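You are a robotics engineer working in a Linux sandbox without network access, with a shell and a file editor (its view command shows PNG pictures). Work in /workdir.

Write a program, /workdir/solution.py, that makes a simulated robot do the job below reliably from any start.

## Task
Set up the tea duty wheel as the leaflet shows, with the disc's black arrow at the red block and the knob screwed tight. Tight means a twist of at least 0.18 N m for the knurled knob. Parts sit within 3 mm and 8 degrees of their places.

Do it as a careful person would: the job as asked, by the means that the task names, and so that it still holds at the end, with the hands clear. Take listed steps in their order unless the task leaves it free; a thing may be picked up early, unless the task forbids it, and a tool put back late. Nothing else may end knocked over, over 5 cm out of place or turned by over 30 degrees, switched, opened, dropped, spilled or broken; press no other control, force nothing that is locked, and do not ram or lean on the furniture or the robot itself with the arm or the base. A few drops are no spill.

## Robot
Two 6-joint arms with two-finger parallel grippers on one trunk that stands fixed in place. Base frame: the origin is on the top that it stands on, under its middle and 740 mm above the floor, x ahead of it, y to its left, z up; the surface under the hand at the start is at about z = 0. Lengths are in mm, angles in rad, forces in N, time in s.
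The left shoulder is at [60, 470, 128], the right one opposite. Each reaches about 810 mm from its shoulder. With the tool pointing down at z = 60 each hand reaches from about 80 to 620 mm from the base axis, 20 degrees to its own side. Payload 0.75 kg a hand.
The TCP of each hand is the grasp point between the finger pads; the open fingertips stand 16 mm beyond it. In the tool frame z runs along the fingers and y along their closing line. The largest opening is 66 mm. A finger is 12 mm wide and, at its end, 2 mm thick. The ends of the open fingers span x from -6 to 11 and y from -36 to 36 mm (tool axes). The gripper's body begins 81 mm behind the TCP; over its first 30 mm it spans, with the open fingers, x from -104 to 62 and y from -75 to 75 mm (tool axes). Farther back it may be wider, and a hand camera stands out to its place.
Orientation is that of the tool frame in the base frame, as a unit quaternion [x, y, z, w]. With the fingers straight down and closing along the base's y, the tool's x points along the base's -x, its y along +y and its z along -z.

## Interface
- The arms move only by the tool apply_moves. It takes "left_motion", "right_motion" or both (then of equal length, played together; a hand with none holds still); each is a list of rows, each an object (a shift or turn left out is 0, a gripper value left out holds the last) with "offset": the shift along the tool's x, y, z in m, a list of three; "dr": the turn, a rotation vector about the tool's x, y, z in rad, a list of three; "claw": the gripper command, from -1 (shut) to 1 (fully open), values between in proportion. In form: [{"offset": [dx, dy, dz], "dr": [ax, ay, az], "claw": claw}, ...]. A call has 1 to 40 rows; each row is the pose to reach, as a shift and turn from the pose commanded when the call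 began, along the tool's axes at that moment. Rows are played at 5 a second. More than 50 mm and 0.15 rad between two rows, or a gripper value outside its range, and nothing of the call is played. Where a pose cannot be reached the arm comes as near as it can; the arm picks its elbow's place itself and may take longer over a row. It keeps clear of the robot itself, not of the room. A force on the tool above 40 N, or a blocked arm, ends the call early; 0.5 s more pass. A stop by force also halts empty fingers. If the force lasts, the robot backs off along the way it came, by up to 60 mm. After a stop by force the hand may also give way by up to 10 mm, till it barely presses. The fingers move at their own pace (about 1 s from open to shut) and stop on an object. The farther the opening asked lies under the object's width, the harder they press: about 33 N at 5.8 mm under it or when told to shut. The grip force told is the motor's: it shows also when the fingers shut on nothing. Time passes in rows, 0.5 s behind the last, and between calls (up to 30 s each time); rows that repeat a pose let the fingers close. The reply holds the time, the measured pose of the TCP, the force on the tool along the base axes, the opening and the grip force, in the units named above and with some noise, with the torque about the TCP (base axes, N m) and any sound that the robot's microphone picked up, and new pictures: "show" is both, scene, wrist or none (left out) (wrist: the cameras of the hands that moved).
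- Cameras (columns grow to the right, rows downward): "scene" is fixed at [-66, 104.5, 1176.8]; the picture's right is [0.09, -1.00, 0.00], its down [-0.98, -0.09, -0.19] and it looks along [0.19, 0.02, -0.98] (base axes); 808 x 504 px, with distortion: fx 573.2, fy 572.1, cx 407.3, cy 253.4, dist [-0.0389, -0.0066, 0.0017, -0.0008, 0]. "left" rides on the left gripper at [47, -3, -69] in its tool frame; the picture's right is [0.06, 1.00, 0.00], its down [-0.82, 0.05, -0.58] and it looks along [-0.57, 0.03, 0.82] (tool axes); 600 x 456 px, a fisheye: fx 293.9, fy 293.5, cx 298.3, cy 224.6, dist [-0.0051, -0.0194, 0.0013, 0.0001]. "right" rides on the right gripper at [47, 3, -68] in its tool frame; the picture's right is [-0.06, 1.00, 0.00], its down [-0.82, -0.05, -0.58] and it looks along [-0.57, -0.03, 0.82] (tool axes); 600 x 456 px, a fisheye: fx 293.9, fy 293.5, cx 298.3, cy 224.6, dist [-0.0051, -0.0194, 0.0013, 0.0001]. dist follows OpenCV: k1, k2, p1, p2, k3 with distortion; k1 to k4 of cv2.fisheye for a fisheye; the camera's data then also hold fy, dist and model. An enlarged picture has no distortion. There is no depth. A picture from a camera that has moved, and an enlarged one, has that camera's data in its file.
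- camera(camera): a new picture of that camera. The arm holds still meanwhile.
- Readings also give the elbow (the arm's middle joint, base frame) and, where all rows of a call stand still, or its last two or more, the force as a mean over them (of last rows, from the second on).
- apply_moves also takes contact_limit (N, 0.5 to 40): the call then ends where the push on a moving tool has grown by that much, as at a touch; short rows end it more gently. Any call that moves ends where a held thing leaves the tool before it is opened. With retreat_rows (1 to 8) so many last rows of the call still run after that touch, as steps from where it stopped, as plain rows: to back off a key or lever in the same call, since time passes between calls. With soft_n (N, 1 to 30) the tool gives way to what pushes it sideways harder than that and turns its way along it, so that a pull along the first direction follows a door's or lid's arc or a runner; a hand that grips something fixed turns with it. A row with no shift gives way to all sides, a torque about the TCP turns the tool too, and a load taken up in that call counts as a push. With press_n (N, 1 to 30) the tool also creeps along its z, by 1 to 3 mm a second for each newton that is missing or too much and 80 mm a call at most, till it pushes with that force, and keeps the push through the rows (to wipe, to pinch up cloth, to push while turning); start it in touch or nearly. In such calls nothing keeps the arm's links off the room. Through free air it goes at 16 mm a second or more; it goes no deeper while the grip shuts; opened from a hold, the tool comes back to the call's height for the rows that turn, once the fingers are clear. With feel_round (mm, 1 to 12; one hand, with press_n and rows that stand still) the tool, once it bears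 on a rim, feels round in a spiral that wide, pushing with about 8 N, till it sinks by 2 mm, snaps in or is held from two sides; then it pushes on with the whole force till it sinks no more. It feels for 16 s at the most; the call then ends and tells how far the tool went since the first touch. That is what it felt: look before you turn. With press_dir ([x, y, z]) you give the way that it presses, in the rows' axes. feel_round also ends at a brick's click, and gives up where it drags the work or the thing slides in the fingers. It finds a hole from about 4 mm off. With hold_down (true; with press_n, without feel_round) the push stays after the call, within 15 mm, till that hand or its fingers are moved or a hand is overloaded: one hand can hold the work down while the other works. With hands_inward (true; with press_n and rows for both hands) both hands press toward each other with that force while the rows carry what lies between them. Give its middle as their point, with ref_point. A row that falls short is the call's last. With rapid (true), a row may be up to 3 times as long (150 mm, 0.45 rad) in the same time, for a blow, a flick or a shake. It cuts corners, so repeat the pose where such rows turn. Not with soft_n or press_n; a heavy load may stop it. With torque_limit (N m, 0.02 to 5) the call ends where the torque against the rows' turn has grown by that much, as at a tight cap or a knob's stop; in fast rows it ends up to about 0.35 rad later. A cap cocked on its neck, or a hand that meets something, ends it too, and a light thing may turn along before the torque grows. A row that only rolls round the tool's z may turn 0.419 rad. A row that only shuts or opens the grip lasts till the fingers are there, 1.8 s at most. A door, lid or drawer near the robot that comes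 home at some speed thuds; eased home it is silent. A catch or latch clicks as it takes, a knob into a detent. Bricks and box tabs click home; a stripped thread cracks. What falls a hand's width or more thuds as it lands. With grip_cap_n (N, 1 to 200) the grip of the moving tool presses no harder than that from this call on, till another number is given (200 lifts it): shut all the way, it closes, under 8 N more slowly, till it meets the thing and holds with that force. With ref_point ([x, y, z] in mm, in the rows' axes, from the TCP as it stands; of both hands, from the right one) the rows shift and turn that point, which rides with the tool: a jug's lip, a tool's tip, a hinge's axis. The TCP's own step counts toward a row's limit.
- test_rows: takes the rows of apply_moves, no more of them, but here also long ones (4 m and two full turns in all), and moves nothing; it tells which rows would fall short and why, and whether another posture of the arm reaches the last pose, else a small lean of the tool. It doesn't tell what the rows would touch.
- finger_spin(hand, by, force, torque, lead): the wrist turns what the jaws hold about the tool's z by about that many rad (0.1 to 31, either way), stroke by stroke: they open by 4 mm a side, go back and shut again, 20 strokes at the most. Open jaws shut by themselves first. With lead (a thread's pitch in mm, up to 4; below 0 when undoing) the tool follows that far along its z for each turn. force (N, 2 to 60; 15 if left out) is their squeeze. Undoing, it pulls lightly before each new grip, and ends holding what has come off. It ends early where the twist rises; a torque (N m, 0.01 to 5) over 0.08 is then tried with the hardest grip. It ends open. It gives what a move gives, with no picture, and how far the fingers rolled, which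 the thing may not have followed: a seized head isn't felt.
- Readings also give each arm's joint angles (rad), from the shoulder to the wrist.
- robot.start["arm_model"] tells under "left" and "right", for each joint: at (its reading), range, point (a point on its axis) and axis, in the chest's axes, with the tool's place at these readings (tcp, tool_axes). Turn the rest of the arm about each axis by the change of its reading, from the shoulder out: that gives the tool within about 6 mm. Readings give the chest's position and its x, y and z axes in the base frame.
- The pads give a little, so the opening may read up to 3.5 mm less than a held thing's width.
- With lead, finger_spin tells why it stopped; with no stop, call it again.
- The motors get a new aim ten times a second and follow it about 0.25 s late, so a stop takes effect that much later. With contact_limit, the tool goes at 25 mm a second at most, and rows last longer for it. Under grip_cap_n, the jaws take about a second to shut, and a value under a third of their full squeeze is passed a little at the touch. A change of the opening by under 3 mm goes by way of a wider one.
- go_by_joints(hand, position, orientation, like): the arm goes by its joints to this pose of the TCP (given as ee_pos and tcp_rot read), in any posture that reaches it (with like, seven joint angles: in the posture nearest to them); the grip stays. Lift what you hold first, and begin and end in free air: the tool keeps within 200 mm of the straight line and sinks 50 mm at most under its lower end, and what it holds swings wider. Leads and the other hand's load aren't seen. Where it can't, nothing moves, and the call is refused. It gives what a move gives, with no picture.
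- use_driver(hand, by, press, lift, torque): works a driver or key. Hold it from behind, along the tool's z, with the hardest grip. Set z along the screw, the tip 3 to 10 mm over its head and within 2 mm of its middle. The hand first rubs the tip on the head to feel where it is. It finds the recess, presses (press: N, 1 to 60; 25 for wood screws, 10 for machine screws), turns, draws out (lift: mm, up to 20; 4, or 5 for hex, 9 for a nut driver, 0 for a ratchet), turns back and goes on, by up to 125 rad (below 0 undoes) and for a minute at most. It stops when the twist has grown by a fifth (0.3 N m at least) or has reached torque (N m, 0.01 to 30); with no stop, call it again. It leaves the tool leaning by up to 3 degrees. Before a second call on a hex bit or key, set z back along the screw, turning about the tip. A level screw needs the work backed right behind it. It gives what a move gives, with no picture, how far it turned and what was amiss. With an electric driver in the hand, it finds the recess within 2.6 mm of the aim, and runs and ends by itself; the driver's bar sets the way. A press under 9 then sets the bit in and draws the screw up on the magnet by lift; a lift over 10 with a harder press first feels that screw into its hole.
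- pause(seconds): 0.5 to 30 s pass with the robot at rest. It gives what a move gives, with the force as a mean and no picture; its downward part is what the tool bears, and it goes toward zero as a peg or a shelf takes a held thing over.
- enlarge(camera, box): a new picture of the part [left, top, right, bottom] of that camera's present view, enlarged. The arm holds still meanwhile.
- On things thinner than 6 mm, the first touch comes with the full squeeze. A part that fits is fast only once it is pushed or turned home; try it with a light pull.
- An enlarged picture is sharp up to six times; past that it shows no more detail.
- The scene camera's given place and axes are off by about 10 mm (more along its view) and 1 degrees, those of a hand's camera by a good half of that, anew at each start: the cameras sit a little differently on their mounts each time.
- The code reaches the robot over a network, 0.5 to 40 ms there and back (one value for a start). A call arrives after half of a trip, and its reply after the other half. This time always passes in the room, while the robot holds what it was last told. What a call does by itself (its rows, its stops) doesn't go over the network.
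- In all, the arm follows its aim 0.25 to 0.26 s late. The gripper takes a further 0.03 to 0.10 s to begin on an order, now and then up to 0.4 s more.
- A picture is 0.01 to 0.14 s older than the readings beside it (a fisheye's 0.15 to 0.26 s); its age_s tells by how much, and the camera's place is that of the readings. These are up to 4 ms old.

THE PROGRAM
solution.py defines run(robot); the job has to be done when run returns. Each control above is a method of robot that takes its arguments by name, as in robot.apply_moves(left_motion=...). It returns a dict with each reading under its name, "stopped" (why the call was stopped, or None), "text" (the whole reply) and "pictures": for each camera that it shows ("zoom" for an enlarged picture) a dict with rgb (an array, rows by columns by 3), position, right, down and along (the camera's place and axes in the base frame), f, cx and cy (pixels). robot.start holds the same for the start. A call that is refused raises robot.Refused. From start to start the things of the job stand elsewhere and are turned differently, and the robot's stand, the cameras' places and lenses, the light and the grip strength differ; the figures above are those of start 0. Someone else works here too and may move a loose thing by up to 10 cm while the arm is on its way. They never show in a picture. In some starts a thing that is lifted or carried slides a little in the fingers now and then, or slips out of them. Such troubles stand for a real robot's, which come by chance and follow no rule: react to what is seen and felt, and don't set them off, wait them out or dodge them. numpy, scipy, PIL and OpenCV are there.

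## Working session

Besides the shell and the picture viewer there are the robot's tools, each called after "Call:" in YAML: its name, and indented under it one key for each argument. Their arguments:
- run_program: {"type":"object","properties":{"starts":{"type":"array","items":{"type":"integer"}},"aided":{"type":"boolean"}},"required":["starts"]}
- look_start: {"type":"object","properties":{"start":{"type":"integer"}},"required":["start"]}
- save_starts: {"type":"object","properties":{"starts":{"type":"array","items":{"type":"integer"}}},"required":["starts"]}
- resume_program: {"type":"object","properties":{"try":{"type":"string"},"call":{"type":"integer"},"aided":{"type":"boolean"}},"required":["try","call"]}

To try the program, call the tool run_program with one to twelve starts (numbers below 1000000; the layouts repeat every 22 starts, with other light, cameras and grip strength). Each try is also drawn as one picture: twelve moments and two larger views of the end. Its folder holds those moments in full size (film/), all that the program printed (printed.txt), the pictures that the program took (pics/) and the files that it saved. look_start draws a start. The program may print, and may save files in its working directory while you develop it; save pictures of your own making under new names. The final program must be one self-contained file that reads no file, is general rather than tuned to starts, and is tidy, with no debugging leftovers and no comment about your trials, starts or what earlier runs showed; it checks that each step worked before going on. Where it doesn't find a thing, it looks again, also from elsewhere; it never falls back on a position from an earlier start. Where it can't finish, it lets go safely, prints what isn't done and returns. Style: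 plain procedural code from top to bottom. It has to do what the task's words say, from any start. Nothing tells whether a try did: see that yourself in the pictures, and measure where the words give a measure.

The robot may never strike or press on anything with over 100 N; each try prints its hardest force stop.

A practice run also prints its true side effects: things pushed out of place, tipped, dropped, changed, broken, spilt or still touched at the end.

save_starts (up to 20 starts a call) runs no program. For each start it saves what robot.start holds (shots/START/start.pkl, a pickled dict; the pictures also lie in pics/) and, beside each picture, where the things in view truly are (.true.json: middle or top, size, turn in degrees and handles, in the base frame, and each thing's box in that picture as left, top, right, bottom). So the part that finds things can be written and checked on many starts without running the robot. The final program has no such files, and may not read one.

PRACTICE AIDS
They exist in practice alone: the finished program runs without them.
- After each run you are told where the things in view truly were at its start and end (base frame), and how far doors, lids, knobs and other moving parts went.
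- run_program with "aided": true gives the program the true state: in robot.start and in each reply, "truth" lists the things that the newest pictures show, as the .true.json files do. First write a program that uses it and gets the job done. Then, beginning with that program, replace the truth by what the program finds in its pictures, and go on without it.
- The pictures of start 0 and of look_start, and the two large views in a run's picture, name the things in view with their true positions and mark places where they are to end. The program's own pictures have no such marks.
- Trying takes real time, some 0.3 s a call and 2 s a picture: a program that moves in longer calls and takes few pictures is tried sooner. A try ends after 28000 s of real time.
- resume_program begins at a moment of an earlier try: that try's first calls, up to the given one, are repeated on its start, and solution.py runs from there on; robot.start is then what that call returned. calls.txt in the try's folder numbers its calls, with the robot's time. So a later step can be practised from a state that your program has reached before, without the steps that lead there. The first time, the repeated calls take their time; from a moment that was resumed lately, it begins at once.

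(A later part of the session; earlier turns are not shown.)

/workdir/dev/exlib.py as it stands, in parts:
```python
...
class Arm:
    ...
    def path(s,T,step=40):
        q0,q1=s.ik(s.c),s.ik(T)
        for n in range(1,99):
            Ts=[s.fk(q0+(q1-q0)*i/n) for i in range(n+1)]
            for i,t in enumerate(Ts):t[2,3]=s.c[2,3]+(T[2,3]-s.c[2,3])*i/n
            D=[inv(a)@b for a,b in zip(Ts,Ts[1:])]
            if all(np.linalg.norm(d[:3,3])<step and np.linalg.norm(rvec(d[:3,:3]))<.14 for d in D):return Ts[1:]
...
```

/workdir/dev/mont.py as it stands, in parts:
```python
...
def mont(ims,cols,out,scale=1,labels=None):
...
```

```bash
cd /workdir; ls; ls dev runs; cat dev/kin.py dev/vis.py
```

```text
dev
pics
runs
shots
solution.py
start0
dev:
calobs.pkl
exlib.py
fit0.py
kin.py
mont.py
vis.py

runs:
002_start2
003_start9
004_start9
005_start9
006_start2
007_start0
008_start11
008_start14
008_start19
008_start31
008_start4
008_start6
008_start8
import numpy as np
from scipy.spatial.transform import Rotation as Rot
J=[0,1,3,4,5,6]
def rotm(w):
    a=np.linalg.norm(w)
    if a<1e-12:return np.eye(3)
    k=np.asarray(w)/a;K=np.array([[0,-k[2],k[1]],[k[2],0,-k[0]],[-k[1],k[0],0]])
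    return np.eye(3)+np.sin(a)*K+(1-np.cos(a))*K@K
def rvec(R):return Rot.from_matrix(R).as_rotvec()
class Kin:
    def __init__(s,m):
        s.at=np.array(m['at'])[J];s.pt=np.array(m['point'])[J]+[0,0,128];s.ax=np.array(m['axis'])[J];s.ax/=np.linalg.norm(s.ax,axis=1)[:,None]
        s.tcp=np.array(m['tcp'])+[0,0,128];s.R=Rot.from_matrix(np.array(m['tool_axes']).T).as_matrix();s.rng=np.array(m['range'])[J]
    def fk(s,q,jac=False):
        R=np.eye(3);t=np.zeros(3);A=[];P=[]
        for i in range(6):
            a=R@s.ax[i];p=R@s.pt[i]+t;A.append(a);P.append(p)
            Q=rotm(a*(q[i]-s.at[i]));R=Q@R;t=Q@(t-p)+p
        p=R@s.tcp+t;R=R@s.R
        if jac:
            A=np.array(A);P=np.array(P);return p,R,np.vstack([np.cross(A,p-P).T,A.T]),P,A
        return p,R
    def ik(s,p,R,q):
        q=np.array(q,float)
        for i in range(30):
            p0,R0,Jc,_,_=s.fk(q,True);e=np.r_[p-p0,rvec(R@R0.T)]
            d=np.linalg.solve(Jc,e);q+=d*min(1,.4/max(abs(d).max(),1e-9))
            if abs(d).max()<1e-7:break
        return q
import numpy as np, cv2
from kin import rotm, rvec
def pose(R=np.eye(3),t=(0,0,0)):
    T=np.eye(4);T[:3,:3]=R;T[:3,3]=t;return T
inv=np.linalg.inv
def app(T,P):return np.asarray(P)@T[:3,:3].T+T[:3,3]
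def campose(pic):
    R=np.array([pic['right'],pic['down'],pic['along']],float).T
    u,_,v=np.linalg.svd(R);return pose(u@v,pic['position'])
def project(pic,P):
    P=np.asarray(P,float);x,y,z=P[...,0],P[...,1],P[...,2];m=pic.get('model')
    if m=='fisheye':
        r=np.hypot(x,y)+1e-9;t=np.arctan2(r,z);k=pic['dist'];t2=t*t
        s=t*(1+t2*(k[0]+t2*(k[1]+t2*(k[2]+t2*k[3]))))/r;a,b=x*s,y*s
    else:
        z=np.maximum(z,1e-3);a,b=x/z,y/z
        if m=='radial':
            k=pic['dist'];r2=np.minimum(a*a+b*b,2);s=1+r2*(k[0]+r2*(k[1]+r2*k[4]))
            a,b=a*s+2*k[2]*a*b+k[3]*(r2+2*a*a),b*s+k[2]*(r2+2*b*b)+2*k[3]*a*b
    return np.stack([pic['f']*a+pic['cx'],pic.get('fy',pic['f'])*b+pic['cy']],-1)
def rays(pic,uv):
    uv=np.asarray(uv,float);a=(uv[...,0]-pic['cx'])/pic['f'];b=(uv[...,1]-pic['cy'])/pic.get('fy',pic['f']);m=pic.get('model')
    if m=='fisheye':
        d=np.hypot(a,b)+1e-9;t=d.copy();k=pic['dist']
        for _ in range(12):
            t2=t*t;t=d/(1+t2*(k[0]+t2*(k[1]+t2*(k[2]+t2*k[3]))))
        return np.stack([a/d*np.sin(t),b/d*np.sin(t),np.cos(t)],-1)
    x,y=a,b
    if m=='radial':
        k=pic['dist']
        for _ in range(6):
            r2=x*x+y*y;s=1+r2*(k[0]+r2*(k[1]+r2*k[4]))
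            x,y=(a-2*k[2]*x*y-k[3]*(r2+2*x*x))/s,(b-k[2]*(r2+2*y*y)-2*k[3]*x*y)/s
    v=np.stack([x,y,np.ones_like(x)],-1);return v/np.linalg.norm(v,axis=-1,keepdims=True)
def sample(img,uv):
    uv=np.asarray(uv,np.float32);sh=uv.shape[:-1];u=uv.reshape(sh[0],-1,2) if len(sh)>1 else uv.reshape(-1,1,2)
    o=cv2.remap(img,u[...,0].copy(),u[...,1].copy(),cv2.INTER_LINEAR,borderMode=cv2.BORDER_CONSTANT)
    return o.reshape(sh+img.shape[2:])
def ortho(pic,Tco,x0,x1,y0,y1,z,res):
    X,Y=np.meshgrid(np.arange(x0,x1,res),np.arange(y1,y0,-res))
    return sample(pic['rgb'],project(pic,app(Tco,np.stack([X,Y,X*0+z],-1))))
```

```bash
cd /workdir; cat dev/fit0.py dev/exlib.py dev/mont.py; cat solution.py | head -150
```

```text
import numpy as np, cv2
from vis import *
from scipy.ndimage import gaussian_filter1d
def seg(a,b,out,step):
    a,b=np.array(a,float),np.array(b,float);L=np.linalg.norm(b-a);n=max(2,int(round(L/step)))
    t=(np.arange(n)+.5)/n;t=t*(1-2.5/L)+1.25/L
    return np.hstack([a+t[:,None]*(b-a),np.tile((b-a)/L,(n,1)),np.tile(out,(n,1))])
def base_model(g,cam,N=None):
    ri,ro,wi,wo,R,dz=g[:6];E=[]
    for k in range(6):
        Q=rotm([0,0,k*np.pi/3]);c=[Q@v for v in np.array([[ri,-wi,0],[ro,-wo,0],[ro,wo,0],[ri,wi,0]])]
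        for i in range(4):
            a,b=c[i],c[(i+1)%4];n=[12,20,12,14][i];t=(np.arange(n)+.5)/n*.9+.05;d=(b-a)/np.linalg.norm(b-a)
            E.append(np.hstack([a+t[:,None]*(b-a),np.tile(d,(n,1)),np.tile(np.cross([0,0,1],d),(n,1)),np.zeros((n,1))]))
    a=np.arange(180)*np.pi/90;u=np.c_[np.cos(a),np.sin(a),0*a]
    lo=u*R+[0,0,-dz];hi=u*(R-g[6])
    nrm=u*dz+[0,0,g[6]]
    vis=((cam-lo)*nrm).sum(1)>0
    P=np.where(vis[:,None],lo,hi)
    E.append(np.hstack([P,np.cross([0,0,1],u),u,np.ones((180,1))]))
    return np.vstack(E)
def feats(rgb):
    im=rgb.astype(np.float32)
    return [np.log(im.sum(2)+40),(im[...,0]-im[...,1])/(im[...,0]+im[...,1]+30)*3]
def freemask(pic):
    m=(cv2.GaussianBlur(pic['rgb'],(0,0),1).astype(int));dark=((m.max(2)<62)&(m[...,0]-m[...,2]<9)).astype(np.uint8)
    dark=cv2.morphologyEx(dark,cv2.MORPH_OPEN,np.ones((9,9)));dark[:2]=1;dark[-2:]=1;dark[:,:2]=1;dark[:,-2:]=1
    return (1-cv2.dilate(dark,np.ones((9,9)))).astype(np.float32)
def measure(pic,F,free,T,E,rng):
    P=app(T,E[:,:3]);uv=project(pic,P);t=project(pic,P+E[:,3:6]@T[:3,:3].T*.1)-uv;t/=np.linalg.norm(t,axis=1)[:,None]+1e-9
    n=np.c_[t[:,1],-t[:,0]];o=project(pic,P+E[:,6:9]@T[:3,:3].T*.1)-uv;n*=np.sign((n*o).sum(1))[:,None]
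    s=np.arange(-rng-3,rng+3.01,.5)
    pts=uv[:,None,None]+s[None,:,None,None]*n[:,None,None]+np.array([-2,-1,0,1,2])[None,None,:,None]*t[:,None,None]
    prof=np.zeros(pts.shape[:2],np.float32)
    for k,f in enumerate(F):
        m=E[:,9]==k
        if m.any():prof[m]=sample(f,pts[m]).mean(2)
    g=-gaussian_filter1d(prof,1.6,axis=1,order=1)*2*sample(free,pts[:,:,2])
    sc=g*np.exp(-.5*(s/(rng*.8))**2);pk=np.zeros_like(g,bool);pk[:,1:-1]=(g[:,1:-1]>=g[:,:-2])&(g[:,1:-1]>g[:,2:]);pk&=abs(s)<=rng
    i=np.clip(np.argmax(sc*pk,1),1,len(s)-2);r=np.arange(len(i));a,b,c=g[r,i-1],g[r,i],g[r,i+1]
    d=s[i]+.5*np.clip(.5*(a-c)/np.minimum(a-2*b+c,-1e-9),-1,1)
    w=np.clip((b-.008)/.03,0,1)*pk[r,i]*(sample(free,uv)>.99)
    return uv+d[:,None]*n,n,w
def delta(T,x):return T@pose(rotm(x[:3]),x[3:6])
def fit(pic,T,model,ranges,sel=None):
    F=feats(pic['rgb']);free=freemask(pic);T0=T.copy()
    for rng in ranges:
        E=model(inv(T)[:3,3])
        if sel is not None:E=E[sel(E)]
        m,n,w=measure(pic,F,free,T,E,rng)
        for it in range(4):
            f=lambda T:((project(pic,app(T,E[:,:3]))-m)*n).sum(1)
            r=f(T);Jc=np.array([(f(delta(T,np.eye(6)[k]*1e-4))-r)/1e-4 for k in range(6)]).T
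            W=w/(1+(r/(rng*(.5 if it==0 else .2)))**2)
            D=inv(T0)@T;e=np.r_[rvec(D[:3,:3]),D[:3,3]];Pm=np.diag([1/.03**2]*3+[1/15**2]*3)
            T=delta(T,-np.linalg.solve(Jc.T@(Jc*W[:,None])+Pm,Jc.T@(W*r)+Pm@e))
    return T,(E,m,n,w,f(T))
def draw(pic,T,res,s=2):
    E,m,n,w,r=res;im=cv2.resize(pic['rgb'],None,fx=s,fy=s,interpolation=cv2.INTER_CUBIC)
    for p,ww,rr in zip(project(pic,app(T,E[:,:3])),w,r):
        if abs(p).max()<2000:cv2.circle(im,tuple(int(v) for v in (p+.5)*s),1,(0,255,0) if ww>.2 and abs(rr)<.7 else (255,0,0),-1)
    return im
def findbase(pic,T,g):
    model=lambda c:base_model(g,c)
    T,res=fit(pic,T,model,[40,30,20,10,5],lambda E:E[:,9]==1)
    F=feats(pic['rgb']);free=freemask(pic);E=model(inv(T)[:3,3]);E=E[E[:,9]==0];best=[]
    for a in np.radians(np.arange(-30,30,1.5)):
        Ta=delta(T,np.array([0,0,a,0,0,0]));m,n,w=measure(pic,F,free,Ta,E,3);best.append((w.sum(),a))
    T=delta(T,np.array([0,0,max(best)[1],0,0,0]))
    return fit(pic,T,model,[8,5,3,2,2])
import numpy as np, pickle, cv2
from scipy.spatial.transform import Rotation as Rot
J=[0,1,3,4,5,6]
def rotm(w):
    a=np.linalg.norm(w)
    if a<1e-12:return np.eye(3)
    k=np.asarray(w)/a;K=np.array([[0,-k[2],k[1]],[k[2],0,-k[0]],[-k[1],k[0],0]])
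    return np.eye(3)+np.sin(a)*K+(1-np.cos(a))*K@K
def rvec(R):return Rot.from_matrix(R).as_rotvec()
class Kin:
    def __init__(s,m):
        s.at=np.array(m['at'])[J];s.pt=np.array(m['point'])[J]+[0,0,128];s.ax=np.array(m['axis'])[J];s.ax/=np.linalg.norm(s.ax,axis=1)[:,None]
        s.tcp=np.array(m['tcp'])+[0,0,128];s.R=Rot.from_matrix(np.array(m['tool_axes']).T).as_matrix();s.rng=np.array(m['range'])[J]
    def fk(s,q,jac=False):
        R=np.eye(3);t=np.zeros(3);A=[];P=[]
        for i in range(6):
            a=R@s.ax[i];p=R@s.pt[i]+t;A.append(a);P.append(p)
            Q=rotm(a*(q[i]-s.at[i]));R=Q@R;t=Q@(t-p)+p
        p=R@s.tcp+t;R=R@s.R
        if jac:
            A=np.array(A);P=np.array(P);return p,R,np.vstack([np.cross(A,p-P).T,A.T]),P,A
        return p,R
    def ik(s,p,R,q):
        q=np.array(q,float)
        for i in range(30):
            p0,R0,Jc,_,_=s.fk(q,True);e=np.r_[p-p0,rvec(R@R0.T)]
            d=np.linalg.solve(Jc,e);q+=d*min(1,.4/max(abs(d).max(),1e-9))
            if abs(d).max()<1e-7:break
        return q
def pose(R=np.eye(3),t=(0,0,0)):
    T=np.eye(4);T[:3,:3]=R;T[:3,3]=t;return T
inv=np.linalg.inv
def app(T,P):return np.asarray(P)@T[:3,:3].T+T[:3,3]
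def campose(pic):
    R=np.array([pic['right'],pic['down'],pic['along']],float).T
    u,_,v=np.linalg.svd(R);return pose(u@v,pic['position'])
def project(pic,P):
    P=np.asarray(P,float);x,y,z=P[...,0],P[...,1],P[...,2];m=pic.get('model')
    if m=='fisheye':
        r=np.hypot(x,y)+1e-9;t=np.arctan2(r,z);k=pic['dist'];t2=t*t
        s=t*(1+t2*(k[0]+t2*(k[1]+t2*(k[2]+t2*k[3]))))/r;a,b=x*s,y*s
    else:
        z=np.maximum(z,1e-3);a,b=x/z,y/z
        if m=='radial':
            k=pic['dist'];r2=np.minimum(a*a+b*b,2);s=1+r2*(k[0]+r2*(k[1]+r2*k[4]))
            a,b=a*s+2*k[2]*a*b+k[3]*(r2+2*a*a),b*s+k[2]*(r2+2*b*b)+2*k[3]*a*b
    return np.stack([pic['f']*a+pic['cx'],pic.get('fy',pic['f'])*b+pic['cy']],-1)
def rays(pic,uv):
    uv=np.asarray(uv,float);a=(uv[...,0]-pic['cx'])/pic['f'];b=(uv[...,1]-pic['cy'])/pic.get('fy',pic['f']);m=pic.get('model')
    if m=='fisheye':
        d=np.hypot(a,b)+1e-9;t=d.copy();k=pic['dist']
        for _ in range(12):
            t2=t*t;t=d/(1+t2*(k[0]+t2*(k[1]+t2*(k[2]+t2*k[3]))))
        return np.stack([a/d*np.sin(t),b/d*np.sin(t),np.cos(t)],-1)
    x,y=a,b
    if m=='radial':
        k=pic['dist']
        for _ in range(6):
            r2=x*x+y*y;s=1+r2*(k[0]+r2*(k[1]+r2*k[4]))
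            x,y=(a-2*k[2]*x*y-k[3]*(r2+2*x*x))/s,(b-k[2]*(r2+2*y*y)-2*k[3]*x*y)/s
    v=np.stack([x,y,np.ones_like(x)],-1);return v/np.linalg.norm(v,axis=-1,keepdims=True)
def sample(img,uv):
    uv=np.asarray(uv,np.float32);sh=uv.shape[:-1];u=uv.reshape(sh[0],-1,2) if len(sh)>1 else uv.reshape(-1,1,2)
    o=cv2.remap(img,u[...,0].copy(),u[...,1].copy(),cv2.INTER_LINEAR,borderMode=cv2.BORDER_CONSTANT)
    return o.reshape(sh+img.shape[2:])
def ortho(pic,Tco,x0,x1,y0,y1,z,res):
    X,Y=np.meshgrid(np.arange(x0,x1,res),np.arange(y1,y0,-res))
    return sample(pic['rgb'],project(pic,app(Tco,np.stack([X,Y,X*0+z],-1))))
LOG=[]
def down(p,yaw_deg, pitch=0, roll=0):
    return pose((Rot.from_euler('z',yaw_deg,degrees=True)*Rot.from_quat([0,1,0,0])*Rot.from_euler('yx',[pitch,roll],degrees=True)).as_matrix(),p)
class Arm:
    def __init__(s,robot,h):
        s.robot=robot;s.h=h;s.K=Kin(robot.start['arm_model'][h]);s.upd(robot.start);s.c=s.T.copy()
    def ik(s,T):
        K=s.K;w=T[:3,3]-200*T[:3,2]-K.pt[0];az=np.arctan2(w[1],w[0]);yaw=np.arctan2(-T[0,1],T[1,1]);sg=K.ax[0,2]
        q=K.ik(T[:3,3],T[:3,:3],[az*sg,.3,1.4,0,1.5,(az-yaw)*sg]);q[5]=(q[5]+np.pi)%(2*np.pi)-np.pi;return q
    def fk(s,q):
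        p,R=s.K.fk(q);return pose(R,p)
    def ok(s,T):
        q=s.ik(T);return bool(((q>s.K.rng[:,0]+.05)&(q<s.K.rng[:,1]-.05)).all() and abs(s.fk(q)-T).max()<.01)
    def upd(s,r):
        s.r=r;s.T=pose(Rot.from_quat(r[s.h+'_tcp_rot']).as_matrix(),r[s.h+'_ee_pos']);s.q=s.ik(s.T);s.f=np.array(r[s.h+'_ft_force'])
    def rows(s,Ts):
        return [{'offset':list(D[:3,3]/1000),'dr':list(rvec(D[:3,:3]))} for D in [inv(s.c)@T for T in Ts]]
    def play(s,Ts,claw=None,tag='',**k):
        for i in range(0,len(Ts),20):
            rows=s.rows(Ts[i:i+20])
            if claw is not None:
                for r in rows:r['claw']=claw
            r=s.robot.apply_moves(**{s.h+'_motion':rows},**k);s.c=Ts[i:i+20][-1].copy();s.upd(r)
            odd=[k for k in r if k not in s.robot.start and 'joints allow' not in k and 'mean force' not in k]
            LOG.append(dict(kind='move',tag=tag,h=s.h,c=s.c.copy(),qc=s.ik(s.c),q=s.q,r={k:v for k,v in r.items() if k!='pictures'}))
            if r['stopped'] or odd:
                print('STOP',tag,r['stopped'],odd);s.c=s.T.copy();return r
        return r
    def path(s,T,step=40):
        q0,q1=s.ik(s.c),s.ik(T)
        for n in range(1,99):
            Ts=[s.fk(q0+(q1-q0)*i/n) for i in range(n+1)]
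            for i,t in enumerate(Ts):t[2,3]=s.c[2,3]+(T[2,3]-s.c[2,3])*i/n
            D=[inv(a)@b for a,b in zip(Ts,Ts[1:])]
            if all(np.linalg.norm(d[:3,3])<step and np.linalg.norm(rvec(d[:3,:3]))<.14 for d in D):return Ts[1:]
    def go(s,T,hold=2,step=40,**k):
        return s.play(s.path(T,step)+[T]*hold,**k)
    def test(s,T):
        return s.robot.test_rows(**{s.h+'_motion':s.rows([T])})
    def pic(s,tag='',box=None,cam=None):
        cam=cam or s.h
        r=s.robot.camera(camera=cam) if box is None else s.robot.enlarge(camera=cam,box=box)
        pic=list(r['pictures'].values())[0]
        LOG.append(dict(kind='pic',tag=tag,h=s.h,pic=pic,T=s.T.copy(),q=s.q.copy(),width=s.r[s.h+'_gripper_width'],box=box,truth=r.get('truth')))
        return pic
    def zoom(s,pic,P,r,tag):
        Pc=app(inv(campose(pic)),P);uv=project(pic,Pc);k=r/np.linalg.norm(Pc)*pic['f']
        return s.pic(tag,box=[int(max(0,uv[0]-k)),int(max(0,uv[1]-k)),int(min(600,uv[0]+k)),int(min(456,uv[1]+k))])
def save():
    pickle.dump(LOG,open('log.pkl','wb'))
import sys,numpy as np
from PIL import Image, ImageDraw
def mont(ims,cols,out,scale=1,labels=None):
    ims=[Image.fromarray(i) if isinstance(i,np.ndarray) else (Image.open(i) if isinstance(i,str) else i) for i in ims]
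    w=int(max(i.width for i in ims)*scale);h=int(max(i.height for i in ims)*scale)
    W=Image.new('RGB',(w*cols,h*((len(ims)+cols-1)//cols)))
    for k,i in enumerate(ims):
        i=i.convert('RGB').resize((int(i.width*scale),int(i.height*scale)),Image.LANCZOS)
        if labels: ImageDraw.Draw(i).text((3,3),str(labels[k]),fill=(255,255,0))
        W.paste(i,((k%cols)*w,(k//cols)*h))
    W.save(out)
if __name__=='__main__':
    mont(sys.argv[4:],int(sys.argv[1]),sys.argv[3],float(sys.argv[2]),[s.split('/')[-1] for s in sys.argv[4:]])
import numpy as np, pickle, cv2
from scipy.spatial.transform import Rotation as Rot
J=[0,1,3,4,5,6]
def rotm(w):
    a=np.linalg.norm(w)
    if a<1e-12:return np.eye(3)
    k=np.asarray(w)/a;K=np.array([[0,-k[2],k[1]],[k[2],0,-k[0]],[-k[1],k[0],0]])
    return np.eye(3)+np.sin(a)*K+(1-np.cos(a))*K@K
def rvec(R):return Rot.from_matrix(R).as_rotvec()
class Kin:
    def __init__(s,m):
        s.at=np.array(m['at'])[J];s.pt=np.array(m['point'])[J]+[0,0,128];s.ax=np.array(m['axis'])[J];s.ax/=np.linalg.norm(s.ax,axis=1)[:,None]
        s.tcp=np.array(m['tcp'])+[0,0,128];s.R=Rot.from_matrix(np.array(m['tool_axes']).T).as_matrix();s.rng=np.array(m['range'])[J]
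    def fk(s,q,jac=False):
        R=np.eye(3);t=np.zeros(3);A=[];P=[]
        for i in range(6):
            a=R@s.ax[i];p=R@s.pt[i]+t;A.append(a);P.append(p)
            Q=rotm(a*(q[i]-s.at[i]));R=Q@R;t=Q@(t-p)+p
        p=R@s.tcp+t;R=R@s.R
        if jac:
            A=np.array(A);P=np.array(P);return p,R,np.vstack([np.cross(A,p-P).T,A.T]),P,A
        return p,R
    def ik(s,p,R,q):
        q=np.array(q,float)
        for i in range(30):
            p0,R0,Jc,_,_=s.fk(q,True);e=np.r_[p-p0,rvec(R@R0.T)]
            d=np.linalg.solve(Jc,e);q+=d*min(1,.4/max(abs(d).max(),1e-9))
            if abs(d).max()<1e-7:break
        return q
def pose(R=np.eye(3),t=(0,0,0)):
    T=np.eye(4);T[:3,:3]=R;T[:3,3]=t;return T
inv=np.linalg.inv
def app(T,P):return np.asarray(P)@T[:3,:3].T+T[:3,3]
def campose(pic):
    R=np.array([pic['right'],pic['down'],pic['along']],float).T
    u,_,v=np.linalg.svd(R);return pose(u@v,pic['position'])
def project(pic,P):
    P=np.asarray(P,float);x,y,z=P[...,0],P[...,1],P[...,2];m=pic.get('model')
    if m=='fisheye':
        r=np.hypot(x,y)+1e-9;t=np.arctan2(r,z);k=pic['dist'];t2=t*t
        s=t*(1+t2*(k[0]+t2*(k[1]+t2*(k[2]+t2*k[3]))))/r;a,b=x*s,y*s
    else:
        z=np.maximum(z,1e-3);a,b=x/z,y/z
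        if m=='radial':
            k=pic['dist'];r2=np.minimum(a*a+b*b,2);s=1+r2*(k[0]+r2*(k[1]+r2*k[4]))
            a,b=a*s+2*k[2]*a*b+k[3]*(r2+2*a*a),b*s+k[2]*(r2+2*b*b)+2*k[3]*a*b
    return np.stack([pic['f']*a+pic['cx'],pic.get('fy',pic['f'])*b+pic['cy']],-1)
def rays(pic,uv):
    uv=np.asarray(uv,float);a=(uv[...,0]-pic['cx'])/pic['f'];b=(uv[...,1]-pic['cy'])/pic.get('fy',pic['f']);m=pic.get('model')
    if m=='fisheye':
        d=np.hypot(a,b)+1e-9;t=d.copy();k=pic['dist']
        for _ in range(12):
            t2=t*t;t=d/(1+t2*(k[0]+t2*(k[1]+t2*(k[2]+t2*k[3]))))
        return np.stack([a/d*np.sin(t),b/d*np.sin(t),np.cos(t)],-1)
    x,y=a,b
    if m=='radial':
        k=pic['dist']
        for _ in range(6):
            r2=x*x+y*y;s=1+r2*(k[0]+r2*(k[1]+r2*k[4]))
            x,y=(a-2*k[2]*x*y-k[3]*(r2+2*x*x))/s,(b-k[2]*(r2+2*y*y)-2*k[3]*x*y)/s
    v=np.stack([x,y,np.ones_like(x)],-1);return v/np.linalg.norm(v,axis=-1,keepdims=True)
def sample(img,uv):
    uv=np.asarray(uv,np.float32);sh=uv.shape[:-1];u=uv.reshape(sh[0],-1,2) if len(sh)>1 else uv.reshape(-1,1,2)
    o=cv2.remap(img,u[...,0].copy(),u[...,1].copy(),cv2.INTER_LINEAR,borderMode=cv2.BORDER_CONSTANT)
    return o.reshape(sh+img.shape[2:])
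def ortho(pic,Tco,x0,x1,y0,y1,z,res):
    X,Y=np.meshgrid(np.arange(x0,x1,res),np.arange(y1,y0,-res))
    return sample(pic['rgb'],project(pic,app(Tco,np.stack([X,Y,X*0+z],-1))))
LOG=[]
def down(p,yaw_deg, pitch=0, roll=0):
    return pose((Rot.from_euler('z',yaw_deg,degrees=True)*Rot.from_quat([0,1,0,0])*Rot.from_euler('yx',[pitch,roll],degrees=True)).as_matrix(),p)
class Arm:
    def __init__(s,robot,h):
        s.robot=robot;s.h=h;s.K=Kin(robot.start['arm_model'][h]);s.upd(robot.start);s.c=s.T.copy()
    def ik(s,T):
        K=s.K;w=T[:3,3]-200*T[:3,2]-K.pt[0];az=np.arctan2(w[1],w[0]);yaw=np.arctan2(-T[0,1],T[1,1]);sg=K.ax[0,2]
        q=K.ik(T[:3,3],T[:3,:3],[az*sg,.3,1.4,0,1.5,(az-yaw)*sg]);q[5]=(q[5]+np.pi)%(2*np.pi)-np.pi;return q
    def fk(s,q):
        p,R=s.K.fk(q);return pose(R,p)
    def ok(s,T):
        q=s.ik(T);return bool(((q>s.K.rng[:,0]+.05)&(q<s.K.rng[:,1]-.05)).all() and abs(s.fk(q)-T).max()<.01)
    def upd(s,r):
        s.r=r;s.T=pose(Rot.from_quat(r[s.h+'_tcp_rot']).as_matrix(),r[s.h+'_ee_pos']);s.q=s.ik(s.T);s.f=np.array(r[s.h+'_ft_force'])
    def rows(s,Ts):
        return [{'offset':list(D[:3,3]/1000),'dr':list(rvec(D[:3,:3]))} for D in [inv(s.c)@T for T in Ts]]
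    def play(s,Ts,claw=None,tag='',**k):
        for i in range(0,len(Ts),20):
            rows=s.rows(Ts[i:i+20])
            if claw is not None:
                for r in rows:r['claw']=claw
            r=s.robot.apply_moves(**{s.h+'_motion':rows},**k);s.c=Ts[i:i+20][-1].copy();s.upd(r)
            odd=[k for k in r if k not in s.robot.start and 'joints allow' not in k and 'mean force' not in k]
            LOG.append(dict(kind='move',tag=tag,h=s.h,c=s.c.copy(),qc=s.ik(s.c),q=s.q,r={k:v for k,v in r.items() if k!='pictures'}))
            if r['stopped'] or odd:
                print('STOP',tag,r['stopped'],odd);s.c=s.T.copy();return r
        return r
    def path(s,T,step=40):
        q0,q1=s.ik(s.c),s.ik(T)
        for n in range(1,99):
            Ts=[s.fk(q0+(q1-q0)*i/n) for i in range(n+1)]
            for i,t in enumerate(Ts):t[2,3]=s.c[2,3]+(T[2,3]-s.c[2,3])*i/n
            D=[inv(a)@b for a,b in zip(Ts,Ts[1:])]
            if all(np.linalg.norm(d[:3,3])<step and np.linalg.norm(rvec(d[:3,:3]))<.14 for d in D):return Ts[1:]
    def go(s,T,hold=2,step=40,**k):
        return s.play(s.path(T,step)+[T]*hold,**k)
    def test(s,T):
        return s.robot.test_rows(**{s.h+'_motion':s.rows([T])})
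    def pic(s,tag='',box=None,cam=None):
        cam=cam or s.h
        r=s.robot.camera(camera=cam) if box is None else s.robot.enlarge(camera=cam,box=box)
        pic=list(r['pictures'].values())[0]
        LOG.append(dict(kind='pic',tag=tag,h=s.h,pic=pic,T=s.T.copy(),q=s.q.copy(),width=s.r[s.h+'_gripper_width'],box=box,truth=r.get('truth')))
        return pic
    def zoom(s,pic,P,r,tag):
        Pc=app(inv(campose(pic)),P);uv=project(pic,Pc);k=r/np.linalg.norm(Pc)*pic['f']
        return s.pic(tag,box=[int(max(0,uv[0]-k)),int(max(0,uv[1]-k)),int(min(600,uv[0]+k)),int(min(456,uv[1]+k))])
def save():
    pickle.dump(LOG,open('log.pkl','wb'))
def run(robot):
    L=Arm(robot,'left');R=Arm(robot,'right')
    TR={t['name'].split()[0]:t for t in robot.start['truth']};LOG.append(dict(kind='start',start=robot.start))
    b=np.array(TR['wheel']['centre'])*[1,1,0]
    R.go(down([300,-380,260],20))
    for A,sg in [(L,1),(R,-1)]:
        for p,y in [([330,250,260],0),([230,250,260],0),([120,240,260],0)]:
            A.go(down(np.array(p)*[1,sg,1],y*sg,10),tag='survey');A.pic('survey')
        for p,y,pi,ro in [([30,0,200],0,0,0),([0,-20,130],-90,0,0),([-10,30,130],60,0,0),([60,0,150],0,20,0),([-30,60,150],-60,-20,0),([0,40,150],-60,0,20),([20,0,150],-60,0,-20),([0,20,120],-150,0,0),([60,-50,120],-60,0,0)]:
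            A.go(down(b+np.array(p)*[1,sg,1],y*sg,pi,ro*sg),tag='cal');A.pic('cal')
        A.go(down(b+[0,sg*20,100],-60*sg));p=A.pic('cal');A.zoom(p,b+[0,0,50],35,'post')
        A.go(down([260,sg*130,140],0))
        for c in [-1,0,1]:
            A.play([A.c]*3,claw=c);A.pic('claw')
        A.pic('clawz',box=[160,120,440,300])
        for n in (['red','yellow','green','blue','purple','orange'] if sg>0 else ['black','duty','pink','knurled']):
            if n not in TR:continue
            c=np.array(TR[n]['centre'])
            if c[1]*sg<0:continue
            az=np.degrees(np.arctan2(c[1]-470*sg,c[0]-60))
            yaws=sorted([TR[n]['yaw'],TR[n]['yaw']+180],key=lambda y:abs((y-az+180)%360-180)) if sg>0 else [az,az+45,az-45,az+90,az-90,az+150]
            for y in yaws:
                t=A.test(down(c+[0,0,15],y))
                if 'every row' not in t['text']:print(n,c,int(y),t['text'][:250])
                if 'every row' in t['text']:break
            A.go(down(c+[0,0,120],y),tag=n);A.pic(n+' far')
            A.go(down(c+[0,0,55],y),tag=n);p=A.pic(n+' near');A.zoom(p,c,70 if n=='duty' else 45,n+' zoom')
            A.go(down(c+[0,0,130],y),hold=0)
        A.go(down([300,380*sg,280],-20*sg))
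    save()
```

View /workdir/start0/pics/000_scene.png

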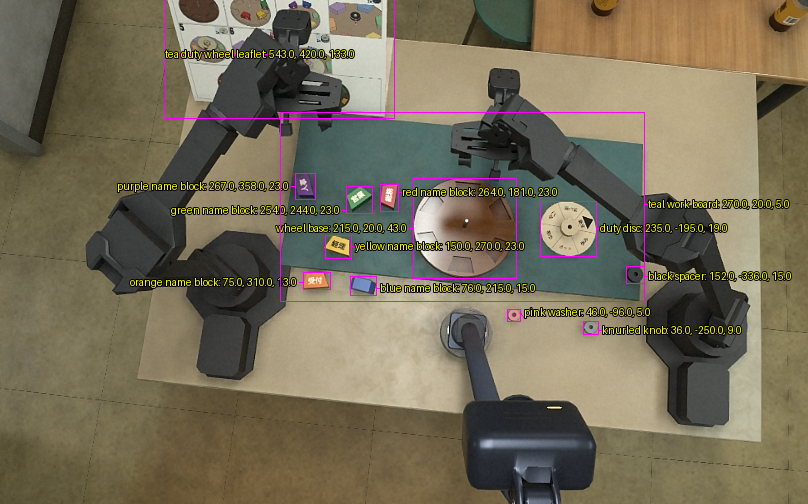

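```bash
cd /workdir; cat > dev/ld.py <<'E'
import pickle,glob,sys,numpy as np
sys.path.insert(0,'/workdir/dev')
RUNS={0:'007_start0',4:'008_start4',6:'008_start6',8:'008_start8',11:'008_start11',14:'008_start14',19:'008_start19',31:'008_start31'}
def load(s):return pickle.load(open('/workdir/runs/%s/log.pkl'%RUNS[s],'rb'))
E
python3 - <<'E'
import sys;sys.path.insert(0,'dev')
from ld import *;from mont import mont
L=load(11)
P=[e for e in L if e['kind']=='pic']
print([(e['h'][0],e['tag']) for e in P])
S=[e for e in P if e['tag']=='survey']
mont([e['pic']['rgb'] for e in S],3,'pics/m.png',0.8)
for t in L[0]['start']['truth']:print(t)
print(L[0]['start']['arm_model'])
print({k:v for k,v in S[0]['pic'].items() if k!='rgb'})
E
```

```text
[('l', 'survey'), ('l', 'survey'), ('l', 'survey'), ('l', 'cal'), ('l', 'cal'), ('l', 'cal'), ('l', 'cal'), ('l', 'cal'), ('l', 'cal'), ('l', 'cal'), ('l', 'cal'), ('l', 'cal'), ('l', 'cal'), ('l', 'post'), ('l', 'claw'), ('l', 'claw'), ('l', 'claw'), ('l', 'clawz'), ('l', 'red far'), ('l', 'red near'), ('l', 'red zoom'), ('l', 'yellow far'), ('l', 'yellow near'), ('l', 'yellow zoom'), ('l', 'green far'), ('l', 'green near'), ('l', 'green zoom'), ('l', 'blue far'), ('l', 'blue near'), ('l', 'blue zoom'), ('l', 'purple far'), ('l', 'purple near'), ('l', 'purple zoom'), ('l', 'orange far'), ('l', 'orange near'), ('l', 'orange zoom'), ('r', 'survey'), ('r', 'survey'), ('r', 'survey'), ('r', 'cal'), ('r', 'cal'), ('r', 'cal'), ('r', 'cal'), ('r', 'cal'), ('r', 'cal'), ('r', 'cal'), ('r', 'cal'), ('r', 'cal'), ('r', 'cal'), ('r', 'post'), ('r', 'claw'), ('r', 'claw'), ('r', 'claw'), ('r', 'clawz'), ('r', 'black far'), ('r', 'black near'), ('r', 'black zoom'), ('r', 'duty far'), ('r', 'duty near'), ('r', 'duty zoom'), ('r', 'pink far'), ('r', 'pink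 near'), ('r', 'pink zoom'), ('r', 'knurled far'), ('r', 'knurled near'), ('r', 'knurled zoom')]
{'name': 'wheel base', 'centre': [215.0, 20.0, 43.0], 'size': [210.0, 210.0, 65.0], 'yaw': -90.0, 'tilt': 0, 'foot_top_z': [10.0, 75.0]}
{'name': 'red name block', 'centre': [230.0, 185.0, 23.0], 'size': [52.0, 30.0, 25.0], 'yaw': -82.0, 'tilt': 0, 'foot_top_z': [10.0, 35.0]}
{'name': 'yellow name block', 'centre': [138.0, 291.0, 23.0], 'size': [52.0, 30.0, 25.0], 'yaw': 85.0, 'tilt': 0, 'foot_top_z': [10.0, 35.0]}
{'name': 'green name block', 'centre': [287.0, 208.0, 23.0], 'size': [52.0, 30.0, 25.0], 'yaw': 101.0, 'tilt': 0, 'foot_top_z': [10.0, 35.0]}
{'name': 'blue name block', 'centre': [66.0, 162.0, 13.0], 'size': [52.0, 30.0, 25.0], 'yaw': -19.0, 'tilt': 0, 'foot_top_z': [0.0, 25.0]}
{'name': 'purple name block', 'centre': [209.0, 398.0, 20.0], 'size': [52.0, 30.0, 25.0], 'yaw': -152.0, 'tilt': 21, 'foot_top_z': [-1.0, 41.0]}
{'name': 'orange name block', 'centre': [80.0, 310.0, 17.0], 'size': [52.0, 30.0, 25.0], 'yaw': -102.0, 'tilt': 22, 'foot_top_z': [-1.0, 34.0]}
{'name': 'black spacer', 'centre': [95.0, -133.0, 13.0], 'size': [32.0, 32.0, 10.0], 'yaw': -160.0, 'tilt': 33, 'foot_top_z': [-2.0, 28.0]}
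{'name': 'duty disc', 'centre': [274.0, -194.0, 19.0], 'size': [116.0, 116.0, 18.0], 'yaw': 16.0, 'tilt': 0, 'foot_top_z': [10.0, 28.0]}
{'name': 'pink washer', 'centre': [-31.0, -208.0, 5.0], 'size': [24.0, 23.0, 9.0], 'yaw': -89.0, 'tilt': 0, 'foot_top_z': [0.0, 9.0]}
{'name': 'knurled knob', 'centre': [187.0, -308.0, 19.0], 'size': [26.0, 25.0, 17.0], 'yaw': -62.0, 'tilt': 0, 'foot_top_z': [10.0, 27.0]}
{'name': 'teal work board', 'centre': [270.0, 20.0, 5.0], 'size': [740.0, 340.0, 10.0], 'yaw': -90.0, 'tilt': 0, 'foot_top_z': [0.0, 10.0]}
{'name': 'tea duty wheel leaflet', 'centre': [543.0, 420.0, 133.0], 'size': [420.0, 193.0, 265.0], 'yaw': -90.0, 'tilt': 0, 'foot_top_z': [0.0, 265.0]}
{'left': {'at': [0.67422, -0.02007, 0.0, 1.61111, 0.0014, 1.56591, 0.67021], 'range': [[-3.05433, 3.05433], [-1.81514, 1.22173], [0.0, 0.0], [0.03491, 3.10669], [-3.05433, 3.05433], [-1.8326, 2.19911], [-3.05433, 3.05433]], 'point': [[60.0, 470.0, -48.0], [60.0, 470.0, 0.0], [60.0, 470.0, 0.0], [101.8, 436.6, 301.2], [258.0, 311.7, 297.1], [336.1, 249.3, 295.1], [334.8, 250.2, 190.4]], 'axis': [[0.0, 0.0, -1.0], [0.6243, 0.7811, 0.0], [0.0, 0.0, 0.0], [0.6243, 0.7811, 0.0], [-0.781, 0.6242, 0.0203], [0.6243, 0.7812, -0.0013], [0.0129, -0.0086, 0.9999]], 'slides': [False, False, False, False, False, False, False], 'tcp': [333.6, 251.0, 95.4], 'tool_axes': [[-0.9999, 0.0031, 0.0121], [0.0033, 1.0, 0.0085], [-0.0121, 0.0086, -0.9999]]}, 'right': {'at': [1.08333, 0.55606, 0.0, 0.61628, 0.0007, 1.98688, 1.07879], 'range': [[-3.05433, 3.05433], [-1.81514, 1.22173], [0.0, 0.0], [0.03491, 3.10669], [-3.05433, 3.05433], [-1.8326, 2.19911], [-3.05433, 3.05433]], 'point': [[60.0, -470.0, -48.0], [60.0, -470.0, 0.0], [60.0, -470.0, 0.0], [157.8, -285.4, 223.4], [244.2, -122.6, 301.0], [287.3, -41.1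, 339.8], [286.4, -42.7, 235.1]], 'axis': [[0.0, 0.0, 1.0], [-0.8835, 0.4684, 0.0], [0.0, 0.0, 0.0], [-0.8835, 0.4684, 0.0], [0.4316, 0.8143, 0.3881], [-0.8837, 0.4681, 0.0006], [-0.0088, -0.0152, -0.9998]], 'slides': [False, False, False, False, False, False, False], 'tcp': [285.7, -44.2, 140.1], 'tool_axes': [[-1.0, -0.004, 0.0081], [-0.0041, 0.9999, -0.0152], [-0.008, -0.0152, -0.9999]]}}
{'position': array([294.3, 247.5, 335.9]), 'right': array([-0.0621,  0.998 ,  0.0113]), 'down': array([0.9021, 0.0513, 0.4284]), 'along': array([ 0.427 ,  0.0367, -0.9035]), 'f': 293.9, 'cx': 298.3, 'cy': 224.6, 'fy': 293.5, 'dist': array([-0.0051, -0.0194,  0.0013,  0.0001]), 'model': 'fisheye', 'age_s': 0.212}
```

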